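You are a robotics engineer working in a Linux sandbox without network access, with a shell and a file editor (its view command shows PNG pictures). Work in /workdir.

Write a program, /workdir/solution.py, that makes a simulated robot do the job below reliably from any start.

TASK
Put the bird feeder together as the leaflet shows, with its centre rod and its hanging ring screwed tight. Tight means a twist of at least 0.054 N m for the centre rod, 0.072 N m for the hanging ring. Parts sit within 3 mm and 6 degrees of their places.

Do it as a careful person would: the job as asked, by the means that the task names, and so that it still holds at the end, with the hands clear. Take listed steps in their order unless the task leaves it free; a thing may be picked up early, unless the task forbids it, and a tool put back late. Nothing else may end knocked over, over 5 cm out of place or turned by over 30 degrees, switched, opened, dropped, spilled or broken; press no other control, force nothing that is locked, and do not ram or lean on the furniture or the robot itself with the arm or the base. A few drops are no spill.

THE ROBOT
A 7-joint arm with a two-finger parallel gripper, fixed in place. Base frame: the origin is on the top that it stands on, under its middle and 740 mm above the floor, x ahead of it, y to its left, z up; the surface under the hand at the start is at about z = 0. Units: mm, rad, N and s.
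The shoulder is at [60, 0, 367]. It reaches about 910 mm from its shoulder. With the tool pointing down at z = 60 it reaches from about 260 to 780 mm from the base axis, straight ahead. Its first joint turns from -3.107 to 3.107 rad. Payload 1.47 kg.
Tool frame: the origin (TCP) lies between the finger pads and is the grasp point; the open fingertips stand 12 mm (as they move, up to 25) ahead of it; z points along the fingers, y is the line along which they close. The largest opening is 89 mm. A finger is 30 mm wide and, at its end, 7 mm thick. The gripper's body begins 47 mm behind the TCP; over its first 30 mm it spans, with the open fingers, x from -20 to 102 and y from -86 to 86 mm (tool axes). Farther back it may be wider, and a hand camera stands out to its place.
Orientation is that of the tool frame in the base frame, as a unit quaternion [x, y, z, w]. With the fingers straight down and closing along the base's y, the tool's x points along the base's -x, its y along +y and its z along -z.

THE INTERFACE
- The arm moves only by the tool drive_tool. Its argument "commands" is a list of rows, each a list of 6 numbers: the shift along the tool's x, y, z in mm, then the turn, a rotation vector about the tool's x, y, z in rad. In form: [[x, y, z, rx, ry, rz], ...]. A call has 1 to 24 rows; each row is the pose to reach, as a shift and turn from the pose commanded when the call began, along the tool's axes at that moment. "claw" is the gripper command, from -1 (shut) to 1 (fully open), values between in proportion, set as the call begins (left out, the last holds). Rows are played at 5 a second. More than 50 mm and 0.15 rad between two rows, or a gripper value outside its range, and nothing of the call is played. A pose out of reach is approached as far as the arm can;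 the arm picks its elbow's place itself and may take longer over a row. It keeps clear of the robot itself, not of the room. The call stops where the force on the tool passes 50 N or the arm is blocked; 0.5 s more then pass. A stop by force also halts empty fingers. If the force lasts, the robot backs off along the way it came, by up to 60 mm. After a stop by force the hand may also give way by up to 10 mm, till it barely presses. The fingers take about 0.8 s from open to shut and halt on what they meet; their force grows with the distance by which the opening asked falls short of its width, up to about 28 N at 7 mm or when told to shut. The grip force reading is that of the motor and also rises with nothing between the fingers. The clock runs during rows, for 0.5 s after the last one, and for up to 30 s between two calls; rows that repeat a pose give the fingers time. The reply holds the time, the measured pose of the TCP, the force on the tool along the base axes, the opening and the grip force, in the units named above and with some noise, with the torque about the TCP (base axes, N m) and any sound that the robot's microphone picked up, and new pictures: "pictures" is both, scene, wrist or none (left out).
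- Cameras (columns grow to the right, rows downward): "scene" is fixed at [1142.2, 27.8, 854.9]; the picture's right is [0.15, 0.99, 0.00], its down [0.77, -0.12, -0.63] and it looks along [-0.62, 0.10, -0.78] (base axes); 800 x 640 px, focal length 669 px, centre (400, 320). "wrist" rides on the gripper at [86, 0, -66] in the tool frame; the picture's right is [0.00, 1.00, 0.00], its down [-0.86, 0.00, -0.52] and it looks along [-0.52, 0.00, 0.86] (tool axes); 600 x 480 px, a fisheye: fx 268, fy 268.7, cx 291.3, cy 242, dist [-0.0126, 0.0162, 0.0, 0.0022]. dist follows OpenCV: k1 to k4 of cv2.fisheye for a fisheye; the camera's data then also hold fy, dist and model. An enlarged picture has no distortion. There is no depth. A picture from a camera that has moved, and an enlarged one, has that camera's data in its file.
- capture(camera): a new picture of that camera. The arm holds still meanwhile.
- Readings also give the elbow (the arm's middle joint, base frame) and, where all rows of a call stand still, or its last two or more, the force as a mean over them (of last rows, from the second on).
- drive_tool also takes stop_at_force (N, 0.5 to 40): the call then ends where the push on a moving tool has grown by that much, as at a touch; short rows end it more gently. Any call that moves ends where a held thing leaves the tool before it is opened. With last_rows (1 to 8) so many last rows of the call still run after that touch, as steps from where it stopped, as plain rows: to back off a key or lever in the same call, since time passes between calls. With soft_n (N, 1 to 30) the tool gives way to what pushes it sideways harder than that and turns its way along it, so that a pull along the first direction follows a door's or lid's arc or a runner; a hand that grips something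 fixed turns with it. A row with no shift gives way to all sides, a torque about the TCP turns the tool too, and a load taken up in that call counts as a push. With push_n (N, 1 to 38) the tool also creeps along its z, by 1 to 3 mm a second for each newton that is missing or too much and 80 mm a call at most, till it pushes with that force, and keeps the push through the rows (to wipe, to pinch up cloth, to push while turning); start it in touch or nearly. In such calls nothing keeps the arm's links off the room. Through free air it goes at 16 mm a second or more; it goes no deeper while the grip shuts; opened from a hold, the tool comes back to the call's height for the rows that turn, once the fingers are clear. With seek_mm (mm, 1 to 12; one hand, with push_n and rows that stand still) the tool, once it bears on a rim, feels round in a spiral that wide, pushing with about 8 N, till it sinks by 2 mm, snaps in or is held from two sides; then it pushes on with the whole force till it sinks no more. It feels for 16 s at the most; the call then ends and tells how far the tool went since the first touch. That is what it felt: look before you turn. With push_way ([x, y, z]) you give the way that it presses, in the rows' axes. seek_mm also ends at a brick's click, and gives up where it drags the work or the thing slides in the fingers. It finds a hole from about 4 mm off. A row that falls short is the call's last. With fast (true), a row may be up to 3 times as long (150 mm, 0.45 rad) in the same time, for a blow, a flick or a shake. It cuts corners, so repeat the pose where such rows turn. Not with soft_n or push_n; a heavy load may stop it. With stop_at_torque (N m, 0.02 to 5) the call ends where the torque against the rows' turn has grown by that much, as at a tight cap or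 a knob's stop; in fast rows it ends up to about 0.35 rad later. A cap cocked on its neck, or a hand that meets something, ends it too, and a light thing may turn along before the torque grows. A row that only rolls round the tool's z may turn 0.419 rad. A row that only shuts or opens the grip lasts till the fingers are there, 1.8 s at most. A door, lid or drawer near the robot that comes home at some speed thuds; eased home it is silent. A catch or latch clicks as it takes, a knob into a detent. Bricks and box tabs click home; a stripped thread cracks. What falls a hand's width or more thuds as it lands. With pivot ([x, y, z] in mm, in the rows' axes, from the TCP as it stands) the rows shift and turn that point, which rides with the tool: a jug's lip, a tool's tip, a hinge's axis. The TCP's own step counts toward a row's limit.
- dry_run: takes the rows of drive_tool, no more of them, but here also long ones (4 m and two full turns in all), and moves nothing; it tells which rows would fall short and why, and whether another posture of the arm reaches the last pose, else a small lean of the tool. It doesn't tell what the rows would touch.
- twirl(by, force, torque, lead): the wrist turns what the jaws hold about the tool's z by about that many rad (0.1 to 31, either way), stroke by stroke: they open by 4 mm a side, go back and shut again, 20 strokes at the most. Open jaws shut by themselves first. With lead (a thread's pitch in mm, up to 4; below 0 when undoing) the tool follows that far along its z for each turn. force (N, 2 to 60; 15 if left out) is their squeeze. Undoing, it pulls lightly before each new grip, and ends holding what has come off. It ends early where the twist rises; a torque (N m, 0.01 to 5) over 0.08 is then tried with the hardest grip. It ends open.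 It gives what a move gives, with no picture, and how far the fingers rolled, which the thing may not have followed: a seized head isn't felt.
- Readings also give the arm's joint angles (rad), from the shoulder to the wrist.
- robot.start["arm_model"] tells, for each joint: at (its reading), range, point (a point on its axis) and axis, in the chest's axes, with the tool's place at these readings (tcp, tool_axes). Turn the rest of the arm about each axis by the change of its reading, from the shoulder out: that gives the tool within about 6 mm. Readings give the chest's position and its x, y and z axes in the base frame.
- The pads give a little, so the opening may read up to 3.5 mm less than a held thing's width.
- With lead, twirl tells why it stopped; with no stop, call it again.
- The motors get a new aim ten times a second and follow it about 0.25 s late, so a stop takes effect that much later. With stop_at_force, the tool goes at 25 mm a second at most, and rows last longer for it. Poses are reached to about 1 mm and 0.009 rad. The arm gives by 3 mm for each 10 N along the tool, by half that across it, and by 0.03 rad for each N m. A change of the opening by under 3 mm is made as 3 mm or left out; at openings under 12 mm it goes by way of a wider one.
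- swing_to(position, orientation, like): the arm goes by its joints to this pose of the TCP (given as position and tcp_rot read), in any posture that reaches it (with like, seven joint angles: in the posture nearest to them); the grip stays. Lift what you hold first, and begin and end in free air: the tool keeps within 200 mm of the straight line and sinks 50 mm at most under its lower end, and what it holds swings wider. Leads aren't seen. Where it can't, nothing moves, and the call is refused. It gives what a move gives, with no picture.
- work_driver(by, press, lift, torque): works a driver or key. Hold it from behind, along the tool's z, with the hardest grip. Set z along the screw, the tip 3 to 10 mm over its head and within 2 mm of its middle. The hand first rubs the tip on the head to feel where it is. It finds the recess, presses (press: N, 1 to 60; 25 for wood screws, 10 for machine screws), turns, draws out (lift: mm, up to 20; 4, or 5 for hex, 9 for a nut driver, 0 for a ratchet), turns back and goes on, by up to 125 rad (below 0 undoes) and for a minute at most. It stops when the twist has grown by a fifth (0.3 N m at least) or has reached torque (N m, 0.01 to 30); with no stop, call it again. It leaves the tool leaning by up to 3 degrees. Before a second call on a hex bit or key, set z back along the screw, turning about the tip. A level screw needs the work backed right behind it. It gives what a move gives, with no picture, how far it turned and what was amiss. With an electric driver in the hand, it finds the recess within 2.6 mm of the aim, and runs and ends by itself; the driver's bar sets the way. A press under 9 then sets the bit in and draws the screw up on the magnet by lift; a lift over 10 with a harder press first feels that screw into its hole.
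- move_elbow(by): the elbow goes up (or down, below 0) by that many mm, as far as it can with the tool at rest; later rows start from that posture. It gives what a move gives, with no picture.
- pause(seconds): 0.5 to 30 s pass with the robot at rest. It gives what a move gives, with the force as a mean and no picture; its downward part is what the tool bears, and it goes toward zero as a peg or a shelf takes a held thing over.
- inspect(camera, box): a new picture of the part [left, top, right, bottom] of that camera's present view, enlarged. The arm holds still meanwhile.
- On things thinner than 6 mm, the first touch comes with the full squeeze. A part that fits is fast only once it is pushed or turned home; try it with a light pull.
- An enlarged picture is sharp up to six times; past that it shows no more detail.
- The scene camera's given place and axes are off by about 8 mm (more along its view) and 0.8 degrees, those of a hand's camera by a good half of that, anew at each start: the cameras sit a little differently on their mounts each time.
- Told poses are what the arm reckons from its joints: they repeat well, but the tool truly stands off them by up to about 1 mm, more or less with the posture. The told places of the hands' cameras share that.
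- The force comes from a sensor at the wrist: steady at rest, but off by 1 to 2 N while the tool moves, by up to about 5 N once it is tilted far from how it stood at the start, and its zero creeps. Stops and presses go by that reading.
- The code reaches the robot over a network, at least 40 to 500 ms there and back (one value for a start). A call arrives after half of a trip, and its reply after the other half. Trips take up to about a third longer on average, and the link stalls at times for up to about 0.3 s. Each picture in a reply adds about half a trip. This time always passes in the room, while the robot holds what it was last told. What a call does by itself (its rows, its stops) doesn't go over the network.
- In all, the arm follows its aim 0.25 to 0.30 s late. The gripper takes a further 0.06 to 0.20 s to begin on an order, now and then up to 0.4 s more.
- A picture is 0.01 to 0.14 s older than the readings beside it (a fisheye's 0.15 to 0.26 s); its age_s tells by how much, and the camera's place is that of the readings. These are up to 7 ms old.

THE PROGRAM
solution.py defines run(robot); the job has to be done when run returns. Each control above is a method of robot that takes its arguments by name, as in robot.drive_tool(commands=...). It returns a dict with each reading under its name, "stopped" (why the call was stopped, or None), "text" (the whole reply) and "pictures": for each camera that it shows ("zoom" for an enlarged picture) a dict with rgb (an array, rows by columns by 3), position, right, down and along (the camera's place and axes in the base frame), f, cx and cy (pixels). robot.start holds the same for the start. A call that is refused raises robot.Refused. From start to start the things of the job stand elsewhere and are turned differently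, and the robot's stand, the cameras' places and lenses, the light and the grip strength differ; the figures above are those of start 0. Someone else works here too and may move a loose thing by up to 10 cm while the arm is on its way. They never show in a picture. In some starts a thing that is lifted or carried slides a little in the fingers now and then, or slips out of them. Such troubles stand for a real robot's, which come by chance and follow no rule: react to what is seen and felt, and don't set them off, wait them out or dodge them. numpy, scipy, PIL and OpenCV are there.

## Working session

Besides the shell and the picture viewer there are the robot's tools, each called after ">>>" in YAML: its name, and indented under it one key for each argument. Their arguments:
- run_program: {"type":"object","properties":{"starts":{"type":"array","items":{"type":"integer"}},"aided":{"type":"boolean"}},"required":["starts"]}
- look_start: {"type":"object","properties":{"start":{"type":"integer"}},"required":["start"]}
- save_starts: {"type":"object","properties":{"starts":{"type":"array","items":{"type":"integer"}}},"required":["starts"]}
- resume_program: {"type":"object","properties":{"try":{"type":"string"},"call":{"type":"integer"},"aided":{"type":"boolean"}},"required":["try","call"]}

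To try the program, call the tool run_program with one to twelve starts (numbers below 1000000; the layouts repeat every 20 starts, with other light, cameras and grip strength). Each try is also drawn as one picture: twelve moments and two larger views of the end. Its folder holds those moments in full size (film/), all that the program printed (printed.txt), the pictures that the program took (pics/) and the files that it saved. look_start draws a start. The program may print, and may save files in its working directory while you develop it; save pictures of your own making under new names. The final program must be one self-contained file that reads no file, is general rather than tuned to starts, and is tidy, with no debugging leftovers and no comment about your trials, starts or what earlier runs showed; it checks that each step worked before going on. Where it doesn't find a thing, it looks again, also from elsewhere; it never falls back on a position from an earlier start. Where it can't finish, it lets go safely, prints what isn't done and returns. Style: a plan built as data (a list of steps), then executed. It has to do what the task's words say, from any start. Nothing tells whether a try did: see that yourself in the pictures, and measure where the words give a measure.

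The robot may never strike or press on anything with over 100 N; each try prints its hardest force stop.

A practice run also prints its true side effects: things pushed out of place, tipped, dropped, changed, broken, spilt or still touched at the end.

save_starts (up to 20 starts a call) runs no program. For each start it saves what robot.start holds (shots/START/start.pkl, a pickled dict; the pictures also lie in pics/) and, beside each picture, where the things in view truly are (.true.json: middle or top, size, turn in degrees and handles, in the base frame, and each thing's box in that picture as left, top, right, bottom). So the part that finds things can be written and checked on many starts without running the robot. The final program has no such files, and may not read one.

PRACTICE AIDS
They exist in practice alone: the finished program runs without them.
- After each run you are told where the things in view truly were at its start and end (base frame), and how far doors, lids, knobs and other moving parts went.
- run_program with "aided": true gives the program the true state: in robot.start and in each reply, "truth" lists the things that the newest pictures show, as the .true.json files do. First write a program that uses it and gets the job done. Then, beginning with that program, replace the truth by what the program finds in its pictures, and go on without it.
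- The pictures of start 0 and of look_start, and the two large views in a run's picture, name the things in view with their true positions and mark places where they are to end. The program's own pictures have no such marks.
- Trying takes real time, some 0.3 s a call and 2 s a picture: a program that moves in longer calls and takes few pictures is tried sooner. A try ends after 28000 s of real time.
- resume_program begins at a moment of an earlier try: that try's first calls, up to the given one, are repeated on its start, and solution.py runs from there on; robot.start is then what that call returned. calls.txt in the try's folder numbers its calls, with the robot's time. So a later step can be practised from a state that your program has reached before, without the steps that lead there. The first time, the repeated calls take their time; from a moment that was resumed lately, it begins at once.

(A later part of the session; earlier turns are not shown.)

```bash
cd /workdir && ls && wc -l src/*.py && cat build.sh b
```

```text
b
build.sh
dev
pics
runs
shots
solution.py
src
src_v2
start0
  290 src/a_geom.py
  321 src/b_shapes.py
  317 src/c_vision.py
  281 src/d_arm.py
  289 src/e_sight.py
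  140 src/f_planner.py
  290 src/g_job.py
   15 src/z_run.py
 1943 total
#!/bin/bash
# build.sh            -> final program;  build.sh dev [extra.py] -> with development hooks
cd /workdir
if [ "$1" = dev ]; then cat src/*.py dev/hook.py $2 > solution.py; else cat src/*.py | grep -v '^\s*dbg(' > solution.py; fi
python3 -m py_compile solution.py && wc -l solution.py; rm -rf __pycache__
#!/bin/bash
# ./b LAST [resume state]
cd /workdir; printf 'LAST = "%s"\nRESUME = "%s"\n' "$1" "${2:+/workdir/runs/$2}" > /tmp/cfg.py; ./build.sh dev "dev/x1.py /tmp/cfg.py"
```

```bash
cd /workdir && cat src/a_geom.py src/b_shapes.py
```

```text
"""Assembles the bird feeder in the order of its leaflet.

The hand camera is calibrated on the feeder base. Every part is found by fitting
its outline to pictures, measured again in the fingers, set in its place by
sight and touch, and checked there. Units: mm, rad, N. Poses are 4 x 4 matrices.
"""
import copy
import functools
import itertools
from dataclasses import dataclass

import cv2
import numpy as np
from scipy.optimize import least_squares
from scipy.spatial import ConvexHull
from scipy.spatial.transform import Rotation

rad = np.radians
norm = np.linalg.norm
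inv = np.linalg.inv
UP = np.array([0.0, 0.0, 1.0])
QUARTERS = [k * np.pi / 2 for k in range(4)]


class Trouble(Exception):
    """A step did not work. The message says what was seen or felt; place, where a lost part was last."""

    def __init__(self, message, place=None):
        super().__init__(message)
        self.place = place


# ---------------------------------------------------------------- geometry

def turn(vector):
    return cv2.Rodrigues(np.array(vector, float))[0]


def turn_of(matrix):
    return Rotation.from_matrix(matrix[:3, :3]).as_rotvec()


def pose(position=(0, 0, 0), rotation=(0, 0, 0)):
    """A pose from a position and a rotation matrix or rotation vector."""
    result = np.eye(4)
    result[:3, :3] = rotation if np.ndim(rotation) == 2 else turn(rotation)
    result[:3, 3] = position
    return result


def spin(angle):
    return pose(rotation=(0, 0, angle))


def carry(frame, points):
    return np.asarray(points, float) @ frame[:3, :3].T + frame[:3, 3]


def shifted(frame, shift):
    return pose(frame[:3, 3] + shift, frame[:3, :3])


def raised(frame, height):
    return shifted(frame, height * UP)


def heading(frame):
    return np.arctan2(frame[1, 0], frame[0, 0])


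def lean(frame):
    """The angle between a frame's z and the vertical."""
    return np.arccos(np.clip(frame[2, 2], -1, 1))


def level(frame, height=0.0):
    """The frame set upright at a height."""
    return pose((*frame[:2, 3], height), (0, 0, heading(frame)))


def apart(a, b):
    return norm(a[:3, 3] - b[:3, 3])


def wrap(angle, period=2 * np.pi):
    return (angle + period / 2) % period - period / 2


def unit(vector):
    return vector / (norm(vector, axis=-1, keepdims=True) + 1e-12)


def around(axis, count):
    """Unit vectors evenly spread around an axis."""
    axis = unit(np.asarray(axis, float))
    first = unit(np.cross(axis, (0, 1, 0) if abs(axis[1]) < 0.9 else (1, 0, 0)))
    angles = np.arange(count) * 2 * np.pi / count
    return np.outer(np.cos(angles), first) + np.outer(np.sin(angles), np.cross(axis, first))


def along(a, b, step, margin=0.0):
    """Points on the line from a to b, a margin clear of its ends."""
    length = norm(b - a)
    margin = min(margin, length / 3)
    count = max(2, int(np.ceil((length - 2 * margin) / step)) + 1)
    return a + np.outer(np.linspace(margin, length - margin, count), unit(b - a))


def corners(low, high):
    return np.array(list(itertools.product(*zip(low, high))), float)


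def pointing_down(yaw, pitch=0.0, roll=0.0):
    """Tool axes with x along yaw; roll swings the fingers about that line, pitch toward it."""
    return turn((0, 0, yaw)) @ np.diag([1.0, -1, -1]) @ turn((roll, 0, 0)) @ turn((0, pitch, 0))


class Solid:
    """A convex lump: its bounding planes and points along its edges."""

    def __init__(self, vertices):
        hull = ConvexHull(vertices)
        self.planes = np.unique(hull.equations.round(5), axis=0)
        self.centre = (vertices.min(0) + vertices.max(0)) / 2
        self.radius = norm(vertices - self.centre, axis=1).max()
        self.vertices = vertices
        points = []
        for face, others in enumerate(hull.neighbors):
            for k, other in enumerate(others):
                if other > face and hull.equations[face, :3] @ hull.equations[other, :3] < 0.9999:
                    a, b = vertices[np.delete(hull.simplices[face], k)]
                    points.append(along(a, b, max(4.0, self.radius / 20)))
        self.points = np.unique(np.vstack(points).round(2), axis=0)

    def distance(self, points):
        return (points @ self.planes[:, :3].T + self.planes[:, 3]).max(1)

    def hides(self, points, eye):
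        depth = points @ self.planes[:, :3].T + self.planes[:, 3] + 0.2
        slope = (eye - points) @ self.planes[:, :3].T
        crossing = -depth / np.where(abs(slope) < 1e-9, 1e-9, slope)
        enters = np.where(slope < 0, crossing, 0).max(1)
        leaves = np.where(slope >= 0, crossing, 1).min(1)
        return np.maximum(enters, 0) < np.minimum(leaves, 1)


class Shape:
    """A rigid thing: convex lumps and the edges that show in a picture. Parts can lie on its floor."""

    def __init__(self, clear=False, floor=-np.inf):
        self.clear, self.floor = clear, floor
        self.solids, self.lines, self.circles, self.flanks = [], [], [], []

    def lump(self, vertices):
        self.solids.append(Solid(np.asarray(vertices, float)))

    def block(self, low, high, frame=np.eye(4), seen=True):
        points = carry(frame, corners(low, high))
        self.lump(points)
        if seen:
            self.lines += [(points[i], points[i | bit]) for i in range(8) for bit in (1, 2, 4) if not i & bit]

    def square(self, low, high, z, frame=np.eye(4)):
        points = carry(frame, corners((*low, z), (*high, z)))[[0, 2, 6, 4]]
        self.lines += list(zip(points, np.roll(points, 1, 0)))

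    def circle(self, centre, radius, axis=UP):
        self.circles.append((np.array(centre, float), radius, unit(np.array(axis, float))))

    def round(self, a, b, radius, radius_b=None, rims=(True, True)):
        """A cylinder or cone from a to b."""
        a, b = np.array(a, float), np.array(b, float)
        radius_b = radius if radius_b is None else radius_b
        ring = around(b - a, 16)
        self.lump(np.r_[a + radius * ring, b + radius_b * ring])
        self.flanks.append((a, b, radius, radius_b))
        for shown, centre, size in zip(rims, (a, b), (radius, radius_b)):
            if shown:
                self.circle(centre, size, b - a)

    def vertices(self):
        return np.vstack([solid.vertices for solid in self.solids])

    def centre(self):
        return (self.vertices.min(0) + self.vertices.max(0)) / 2

    def radius(self):
        return norm(self.vertices - self.centre, axis=1).max()

    def balls(self):
        return np.array([s.centre for s in self.solids]), np.array([s.radius for s in self.solids])

    def core(self):
        """Some points spread through the inside."""
        points = np.random.default_rng(0).uniform(self.vertices.min(0), self.vertices.max(0), (600, 3))
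        return points[np.min([solid.distance(points) for solid in self.solids], 0) < -0.7][:30]

    def outline(self, eye, step):
        """Points on the edges, with their directions, for an eye in the shape's frame."""
        lines = list(self.lines)
        for a, b, radius, radius_b in self.flanks:
            axis = unit(b - a)
            height = (eye - a) @ axis
            out = eye - a - height * axis
            cosine = (radius + (radius_b - radius) * height / norm(b - a)) / (norm(out) + 1e-9)
            if abs(cosine) < 1:
                for side in (-1, 1):
                    way = cosine * unit(out) + side * np.sqrt(1 - cosine ** 2) * np.cross(axis, unit(out))
                    lines.append((a + radius * way, b + radius_b * way))
        points = [along(a, b, step, 1.0) for a, b in lines]
        ways = [np.tile(unit(b - a), (len(p), 1)) for (a, b), p in zip(lines, points)]
        for centre, radius, axis in self.circles:
            ring = around(axis, max(12, int(2 * np.pi * radius / step)))
            points.append(centre + radius * ring)
            ways.append(np.cross(axis, ring))
        return np.vstack(points), np.vstack(ways)

    def hides(self, points, eye):
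        """Which points the shape hides from an eye, all in its own frame."""
        hidden = np.zeros(len(points), bool)
        sight = unit(points - eye)
        for solid in self.solids:
            near = ~hidden & (norm(np.cross(sight, solid.centre - eye), axis=1) < solid.radius)
            if near.any():
                hidden[near] = solid.hides(points[near], eye)
        return hidden


@dataclass
class Body:
    shape: Shape
    pose: np.ndarray

    @property
    def centre(self):
        return carry(self.pose, self.shape.centre)

    @property
    def vertices(self):
        return carry(self.pose, self.shape.vertices)

    def hides(self, points, eye):
        back = inv(self.pose)
        return self.shape.hides(carry(back, points), carry(back, eye))

    def distance(self, points):
        local = carry(inv(self.pose), points)
        return np.min([solid.distance(local) for solid in self.shape.solids], 0)


class Group(Shape):
    """Several bodies that are looked for as one, in the frame of the first."""

    def __init__(self, bodies):
        super().__init__()
        self.members = [Body(body.shape, inv(bodies[0].pose) @ body.pose) for body in bodies]
        self.vertices = np.vstack([member.vertices for member in self.members])

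    def outline(self, eye, step):
        lines = [(member.pose, *member.shape.outline(carry(inv(member.pose), eye), step)) for member in self.members]
        return (np.vstack([carry(at, points) for at, points, _ in lines]),
                np.vstack([ways @ at[:3, :3].T for at, _, ways in lines]))

    def hides(self, points, eye):
        return np.any([member.hides(points, eye) for member in self.members if not member.shape.clear], 0)


def gap_between(a, b, limit):
    """The room between two bodies, counted up to a limit."""
    if norm(a.centre - b.centre) - a.shape.radius - b.shape.radius > limit:
        return limit
    there = inv(b.pose) @ a.pose
    back = inv(there)
    (centres_a, radii_a), (centres_b, radii_b) = a.shape.balls, b.shape.balls
    rough = norm(carry(there, centres_a)[:, None] - centres_b, axis=2) - radii_a[:, None] - radii_b
    for i, j in zip(*np.nonzero(rough < limit)):
        one, other = a.shape.solids[i], b.shape.solids[j]
        if other.distance(carry(there, one.centre[None]))[0] - one.radius > limit:
            continue
        if one.distance(carry(back, other.centre[None]))[0] - other.radius > limit:
            continue
        limit = min(limit, other.distance(carry(there, one.points)).min(),
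                    one.distance(carry(back, other.points)).min())
    return limit


# ---------------------------------------------------------------- the things
# A part's frame lies in the middle of its foot, with z up as it stands in the feeder.

TRAY_FLOOR, TRAY_RIM = 4.0, 11.0
SOCKET, SOCKET_TOP, BASE_FLOOR = 40.0, 26.0, 8.0
LEDGE, LEDGE_TOP, PIN = 83.0, 22.0, 28.0
STUD_TOP, ROD_FOOT = 24.0, 14.0
WIDEST = 89.0


def base_shape():
    shape = Shape(floor=BASE_FLOOR)
    shape.block((-73, -73, 0), (73, 73, BASE_FLOOR), seen=False)
    for side in map(spin, QUARTERS):
        shape.block((72, -73, 0), (75, 73, 26), side, seen=False)
        shape.block((74, -38, 0), (91, 38, LEDGE_TOP), side)
        shape.block((SOCKET - 11.3, SOCKET - 11.3, BASE_FLOOR - 1), (SOCKET + 11.3, SOCKET + 11.3, SOCKET_TOP), side)
        shape.square((SOCKET - 9.3,) * 2, (SOCKET + 9.3,) * 2, SOCKET_TOP, side)
        for y in (-PIN, PIN):
            shape.circle(carry(side, (LEDGE, y, LEDGE_TOP)), 3.4)
    shape.round((0, 0, BASE_FLOOR), (0, 0, ROD_FOOT), 5, rims=(False, True))
    shape.round((0, 0, ROD_FOOT), (0, 0, STUD_TOP - 1), 3, rims=(False, False))
    shape.circle((0, 0, STUD_TOP), 2)
    return shape


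def rod_shape():
    shape = Shape()
    shape.round((0, 0, 0), (0, 0, 147), 5)
    shape.round((0, 0, 147), (0, 0, 159), 2.8, rims=(False, False))
    shape.circle((0, 0, 160), 2.0)
    return shape


def funnel_shape(radius, brim, neck, shoulder, top):
    shape = Shape()
    shape.round((0, 0, 0), (0, 0, brim), radius, rims=(True, False))
    shape.round((0, 0, brim), (0, 0, shoulder), radius, neck)
    shape.round((0, 0, shoulder), (0, 0, top), neck, rims=(False, True))
    shape.circle((0, 0, top), 5.6)
    return shape


def post_shape():
    shape = Shape()
    shape.block((-4.2, -4.2, 0), (4.2, 4.2, 100), seen=False)
    for side in map(spin, QUARTERS):
        shape.block((2.2, 2.2, 0), (7.9, 7.9, 100), side, seen=False)
        path = carry(side, [(7.9, 2.2, 0), (7.9, 7.9, 0), (2.2, 7.9, 0)])
        shape.lines += [(point, point + 100 * UP) for point in path]
        shape.lines += [(path[k] + z * UP, path[k + 1] + z * UP) for k in (0, 1) for z in (0, 100)]
        for z in (0, 100):
            notch = carry(side, [(7.9, 2.2, z), (4.2, 2.2, z), (4.2, -2.2, z), (7.9, -2.2, z)])
            shape.lines += list(zip(notch, notch[1:]))
    return shape


def pane_shape():
    shape = Shape(clear=True)
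    shape.block((-35.5, -1.5, 0), (35.5, 1.5, 80))
    return shape


def perch_shape():
    shape = Shape()
    shape.round((-43.6, 0, 36), (43.6, 0, 36), 6)
    for x in (-PIN, PIN):
        shape.round((x, 0, 0), (x, 0, 31), 3, rims=(True, False))
    return shape


def frame_shape():
    shape = Shape()
    shape.block((-52.3, -52.3, 0), (52.3, 52.3, 11.5))
    shape.round((0, 0, 11.5), (0, 0, 23), 10.7, rims=(False, True))
    shape.circle((0, 0, 23), 5.6)
    for side in map(spin, QUARTERS):
        shape.square((5, 5), (32.6, 32.6), 11.5, side)
    return shape


def washer_shape():
    shape = Shape()
    shape.round((0, 0, 0), (0, 0, 7), 15.45)
    shape.circle((0, 0, 7), 6.3)
    return shape


def ring_shape():
    shape = Shape()
    shape.round((0, 0, 0), (0, 0, 13), 11.9)
    shape.round((0, 0, 13), (0, 0, 16), 11.9, 8.8, rims=(False, True))
    loop = (0, 0, 28) + 13.1 * around((0, 1, 0), 14)
    for a, b in zip(loop, np.roll(loop, 1, 0)):
        shape.round(a, b, 2.8, rims=(False, False))
    return shape


def tray_shape(low, high):
    shape = Shape(floor=TRAY_FLOOR)
    (x0, y0), (x1, y1) = low, high
    shape.block((x0, y0, 0), (x1, y1, TRAY_FLOOR), seen=False)
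    for a, b in (((x0, y0), (x1, y0 + 4)), ((x0, y1 - 4), (x1, y1)), ((x0, y0), (x0 + 4, y1)), ((x1 - 4, y0), (x1, y1))):
        shape.block((*a, 0), (*b, TRAY_RIM), seen=False)
    for x in (x0, x1):
        shape.lines.append((np.array([x, y0 + 12, TRAY_RIM]), np.array([x, y1 - 12, TRAY_RIM])))
    for y in (y0, y1):
        shape.lines.append((np.array([x0 + 12, y, TRAY_RIM]), np.array([x1 - 12, y, TRAY_RIM])))
    return shape


HOLDERS = {
    "rod": [pose((193.5, 0, TRAY_FLOOR))],
    "post": [pose((48 * k, 0, TRAY_FLOOR)) for k in range(4)],
    "pane": [pose((167.6, 73.6 + 47 * k, TRAY_FLOOR)) for k in range(4)],
    "perch": [pose((29.9, 73.6 + 47 * k, TRAY_FLOOR)) for k in range(4)],
}
HOLDER_DEPTH = {"rod": 25.0, "post": 12.0, "pane": 14.0, "perch": 14.0}


def rack_shape():
    """The tray with the holders; its frame lies in the first post's holder."""
    shape = tray_shape((-31.2, -49.7), (225.8, 246))
    for kind, half in (("post", (11, 11)), ("pane", (39, 5)), ("perch", (37.9, 7.8))):
        for holder in HOLDERS[kind]:
            shape.block((-half[0], -half[1], -1), (*half, HOLDER_DEPTH[kind]), holder)
    foot = HOLDERS["rod"][0][:3, 3]
    shape.round(foot, foot + HOLDER_DEPTH["rod"] * UP, 8.7)
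    return shape


def leaflet_shape():
    """The standing leaflet; its frame lies in the middle of its lower edge."""
    shape = Shape()
    foot, top, back = (np.array([[-208.0, y, z], [208.0, y, z]]) for y, z in ((0, 0), (140, 267), (200, 0)))
    shape.lump(np.r_[foot, top, top + (0, 4, 0), back])
    shape.lines += [(foot[0], foot[1]), (foot[0], top[0]), (foot[1], top[1]), (top[0], top[1])]
    sheet = pose((0, -1, 0), (np.arctan2(267, 140), 0, 0))
    shape.square((-186, 196), (-110, 240), 0, sheet)
    shape.square((122, 19), (182, 79), 0, sheet)
    return shape


def stand_shape():
    """The robot's own stand and column, in the base frame."""
    shape = Shape()
    shape.block((-155, -131, 68), (137.5, 217, 101.5), seen=False)
    shape.round((0, 0, 0), (0, 0, 68), 113, rims=(False, False))
    shape.round((60, 0, 102), (60, 0, 420), 60, rims=(False, False))
    return shape


def mast_shape():
    shape = Shape()
    shape.round((-108, 172, 102), (-108, 172, 1000), 30)
    return shape


def fingertip(opening):
    """How far the fingertips stand ahead of the TCP: they swing on links."""
    return np.sqrt(55.0 ** 2 - (opening / 2 - 9) ** 2) - 30.0


@functools.lru_cache(None)
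def hand_shape(opening, camera=True):
    shape = Shape()
    tip, inner = fingertip(opening), opening / 2
    for side in (spin(0), spin(np.pi)):
        rim = [(x * sign, z) for sign in (-1, 1) for x, z in ((15.5, tip - 39), (15.5, tip - 3), (12.5, tip))]
        shape.lump(carry(side, [(x, y, z) for x, z in rim for y in (inner, inner + 7)]))
        shape.block((-8.5, inner + 6, tip - 42), (8.5, inner + 13.5, tip - 8), side, seen=False)
        links = [(inner + 6, tip - 40), (inner + 20, tip - 40), (min(inner + 52, 87), tip - 62),
                 (min(inner + 52, 87), tip - 82), (45, -85), (12, -46)]
        shape.lump(carry(side, [(x, y, z) for y, z in links for x in (-14, 14)]))
    shape.lump(np.r_[corners((-25, -51, -47), (25, 51, -46)), corners((-37, -51, -150), (37, 51, -149))])
    shape.block((-57, -16, -120), (-30, 16, -78), seen=False)
    if camera:
        shape.lump([(x, y, z) for x, z in ((30, -128), (30, -110), (85, -95), (80, -86)) for y in (-6, 6)])
        shape.lump([(x, y, z) for x, z in ((73, -76), (95, -64), (108, -86), (86, -99)) for y in (-14, 14)])
    return shape


SHAPES = {
    "base": base_shape(), "rod": rod_shape(), "cone": funnel_shape(27, 2.5, 9.5, 20.5, 34), "post": post_shape(),
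    "pane": pane_shape(), "perch": perch_shape(), "frame": frame_shape(), "roof": funnel_shape(77.8, 2, 12.8, 22, 40),
    "washer": washer_shape(), "ring": ring_shape(), "rack": rack_shape(), "tray": tray_shape((-128.5, -148.5), (128.5, 148.5)),
    "leaflet": leaflet_shape(), "stand": stand_shape(), "mast": mast_shape(),
}


# Red and blue against green, and the brightness, as logarithms counted from the table's: usual values and spread.
COLOURS = {
    "base": ((-0.42, -0.4, 0), (0.2, 0.16, 9)), "frame": ((-0.32, -0.33, -0.45), (0.13, 0.13, 0.5)),
    "cone": ((0.26, -1.0, -0.1), (0.1, 0.3, 0.6)), "ring": ((0.34, -0.95, -0.45), (0.12, 0.35, 0.6)),
    "post": ((0.43, -0.39, -0.55), (0.09, 0.1, 0.45)), "roof": ((0.67, -0.63, -0.5), (0.15, 0.16, 0.7)),
    "perch": ((0.26, -0.37, -0.1), (0.06, 0.08, 0.4)), "washer": ((0.07, -0.02, -1.05), (0.1, 0.13, 0.3)),
    "rod": ((0.08, -0.12, -0.3), (0.13, 0.18, 0.5)), "pane": ((0, -0.04, -0.05), (0.06, 0.09, 0.35)),
}


# ---------------------------------------------------------------- grips and the plan

@dataclass(eq=False)
class Grip:
    """The tool's pose in the part's frame, and the part's width between the pads."""
    tool: np.ndarray
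    width: float
    cost: float = 0.0

    @property
    def opening(self):
        return min(self.width + 10, WIDEST)


def grips(point, width, yaws=(0,), pitches=(0,), rolls=(0,), pad=(0, 6), aside=0.0, cost=0.0):
    """Grips that put a point of the part on a point of the pads; angles in degrees.

    pad tells how far that point lies toward the pads' low corner, and behind their tips.
    aside moves the grip toward the side that the hand leans to.
    """
    made = []
    for yaw, pitch, roll in itertools.product(yaws, pitches, rolls):
        axes = pointing_down(*rad([yaw, pitch, roll]))
        place = np.array(point) - axes @ (-pad[0] * np.sign(pitch), 0, fingertip(width) - pad[1])
        tool = pose(place - aside * unit(axes[:, 2] * (1, 1, 0)), axes)
        made.append(Grip(tool, width, cost + (abs(pitch) + abs(roll)) / 30 + 0.1 * (pitch < 0)))
    return made


def either(*angles):
    return [sign * angle for angle in angles for sign in (1, -1)]


@dataclass
class Kind:
    """How a kind of part is handled: the turns that leave it the same, its tilts at rest, its grips.

    The first grip of a part that is screwed lies along its axis. A part that is the same
    upside down has its length given. On a soft part the fingers close only as far as shut.
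    """
    turns: list
    tilts: tuple
    grips: list
    length: float = 0.0
    shut: float = 0.0

    def symmetries(self):
        ends = [np.eye(4), pose(self.length * UP, (np.pi, 0, 0))] if self.length else [np.eye(4)]
        return [end @ spin(angle) for end in ends for angle in self.turns]


ANY_TURN = list(np.arange(24) * np.pi / 12)
LEANING = either(15, 25, 33, 40, 48)
KINDS = {
    "rod": Kind(ANY_TURN, (0, 90), [
        *grips((0, 0, 135), 10, pad=(0, 12)),
        *grips((0, 0, 132), 10, pitches=LEANING, pad=(0, 11)),
        *grips((0, 0, 105), 10, pitches=either(45, 60), pad=(-11, 4)),
        *grips((0, 0, 80), 10, pitches=either(90), pad=(0, 3.5))]),
    "cone": Kind(ANY_TURN, (0, 119), [
        *grips((0, 0, 28), 19, pitches=(0, *either(15, 28, 38, 44, 52, 58)), pad=(7.5, 4)),
        *grips((0, 0, 28), 19, pitches=either(75, 90), pad=(8.5, 4))]),
    "post": Kind(QUARTERS, (0, 90), [
        *grips((0, 0, 90), 15.8, pad=(0, 10)),
        *grips((0, 0, 88), 15.8, pitches=LEANING, pad=(6, 8)),
        *grips((0, 0, 72), 15.8, pitches=either(40, 50, 60), pad=(-11, 6)),
        *grips((0, 0, 50), 15.8, pitches=either(90), pad=(0, 5))], length=100),
    "pane": Kind([0, np.pi], (0, 90), [
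        *grips((0, 0, 72), 3, pitches=either(33, 40, 48), pad=(4, 7)),
        *grips((0, 0, 73), 3, pitches=either(20, 26, 33), pad=(4, 7), aside=10, cost=0.5),
        *grips((0, 0, 74), 3, pitches=either(15), pad=(4, 6), aside=14, cost=1.2),
        *grips((0, 0, 58), 71, yaws=(90,), pitches=either(45, 55), pad=(-13.7, 2)),
        *grips((0, 0, 40), 71, yaws=(90,), pitches=either(90), pad=(0, 0.6))], length=80),
    "perch": Kind([0, np.pi], (0, 85), [
        *grips((0, 0, 36), 12, pitches=(0, *either(15, 30)), rolls=(0, *either(14, 20, 26)), pad=(6, 8)),
        *grips((PIN, 0, 21.5), 6, yaws=either(90), pitches=either(45, 55), pad=(-12.2, 3.3)),
        *grips((0, 0, 36), 12, rolls=either(85), pad=(0, 4.5))]),
    "frame": Kind(QUARTERS, (0,), grips((0, 0, 18), 21.4, yaws=range(0, 90, 15), pitches=(0, *LEANING), pad=(10.5, 4.2))),
    "roof": Kind(ANY_TURN, (0,), grips((0, 0, 31), 25.6, pitches=(0, *LEANING), pad=(8, 5))),
    "washer": Kind(ANY_TURN, (0,), grips((0, 0, 5), 30.9, pitches=(0, *LEANING), pad=(9.5, 2.6)), length=7, shut=29),
    "ring": Kind([0, np.pi], (0, 108), [
        *grips((0, 0, 30), 5.6, pad=(0, 11)),
        *grips((0, 0, 31), 5.6, pitches=LEANING, pad=(4, 8)),
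        *grips((0, 0, 8), 23.8, yaws=either(0, 15), pitches=(0, *LEANING), pad=(10, 4), cost=1),
        *grips((0, 0, 28), 31.8, yaws=(90,), pitches=(0, *LEANING), pad=(4, 6), cost=1),
        *grips((0, 0, 28), 31.8, yaws=(90,), pitches=either(52, 60), pad=(-11.5, 3.5), cost=1),
        *grips((0, 0, 28), 31.8, yaws=(90,), pitches=either(100), pad=(0, 3.5))]),
}


@dataclass(eq=False)
class Step:
    """A part goes to its seat in the base's frame, down through a mouth at that height.

    The last mm of the way, as many as thread says, are screwed; twist is the least that counts as tight.
    """
    name: str
    seat: np.ndarray
    mouth: float
    thread: float = 0.0
    twist: float = 0.0


def on_each_side(kind, seat, mouth):
    return [Step(f"{kind} {k}", spin(QUARTERS[side]) @ seat, mouth) for k, side in enumerate((0, 2, 1, 3), 1)]


ROD_TOP = ROD_FOOT + 160
PLAN = [
    Step("rod 1", pose((0, 0, ROD_FOOT)), STUD_TOP, thread=4, twist=0.054),
    Step("cone", pose((0, 0, BASE_FLOOR)), ROD_TOP),
    *on_each_side("post", pose((SOCKET, SOCKET, BASE_FLOOR)), SOCKET_TOP),
    *on_each_side("pane", pose((0, SOCKET, SOCKET_TOP)), BASE_FLOOR + 100),
    *on_each_side("perch", pose((0, LEDGE, 8)), LEDGE_TOP),
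    Step("frame", pose((0, 0, 101)), ROD_TOP),
    Step("roof", pose((0, 0, 116)), ROD_TOP),
    Step("washer", pose((0, 0, 156)), ROD_TOP),
    Step("ring", pose((0, 0, 163)), ROD_TOP, thread=7, twist=0.072),
]
```

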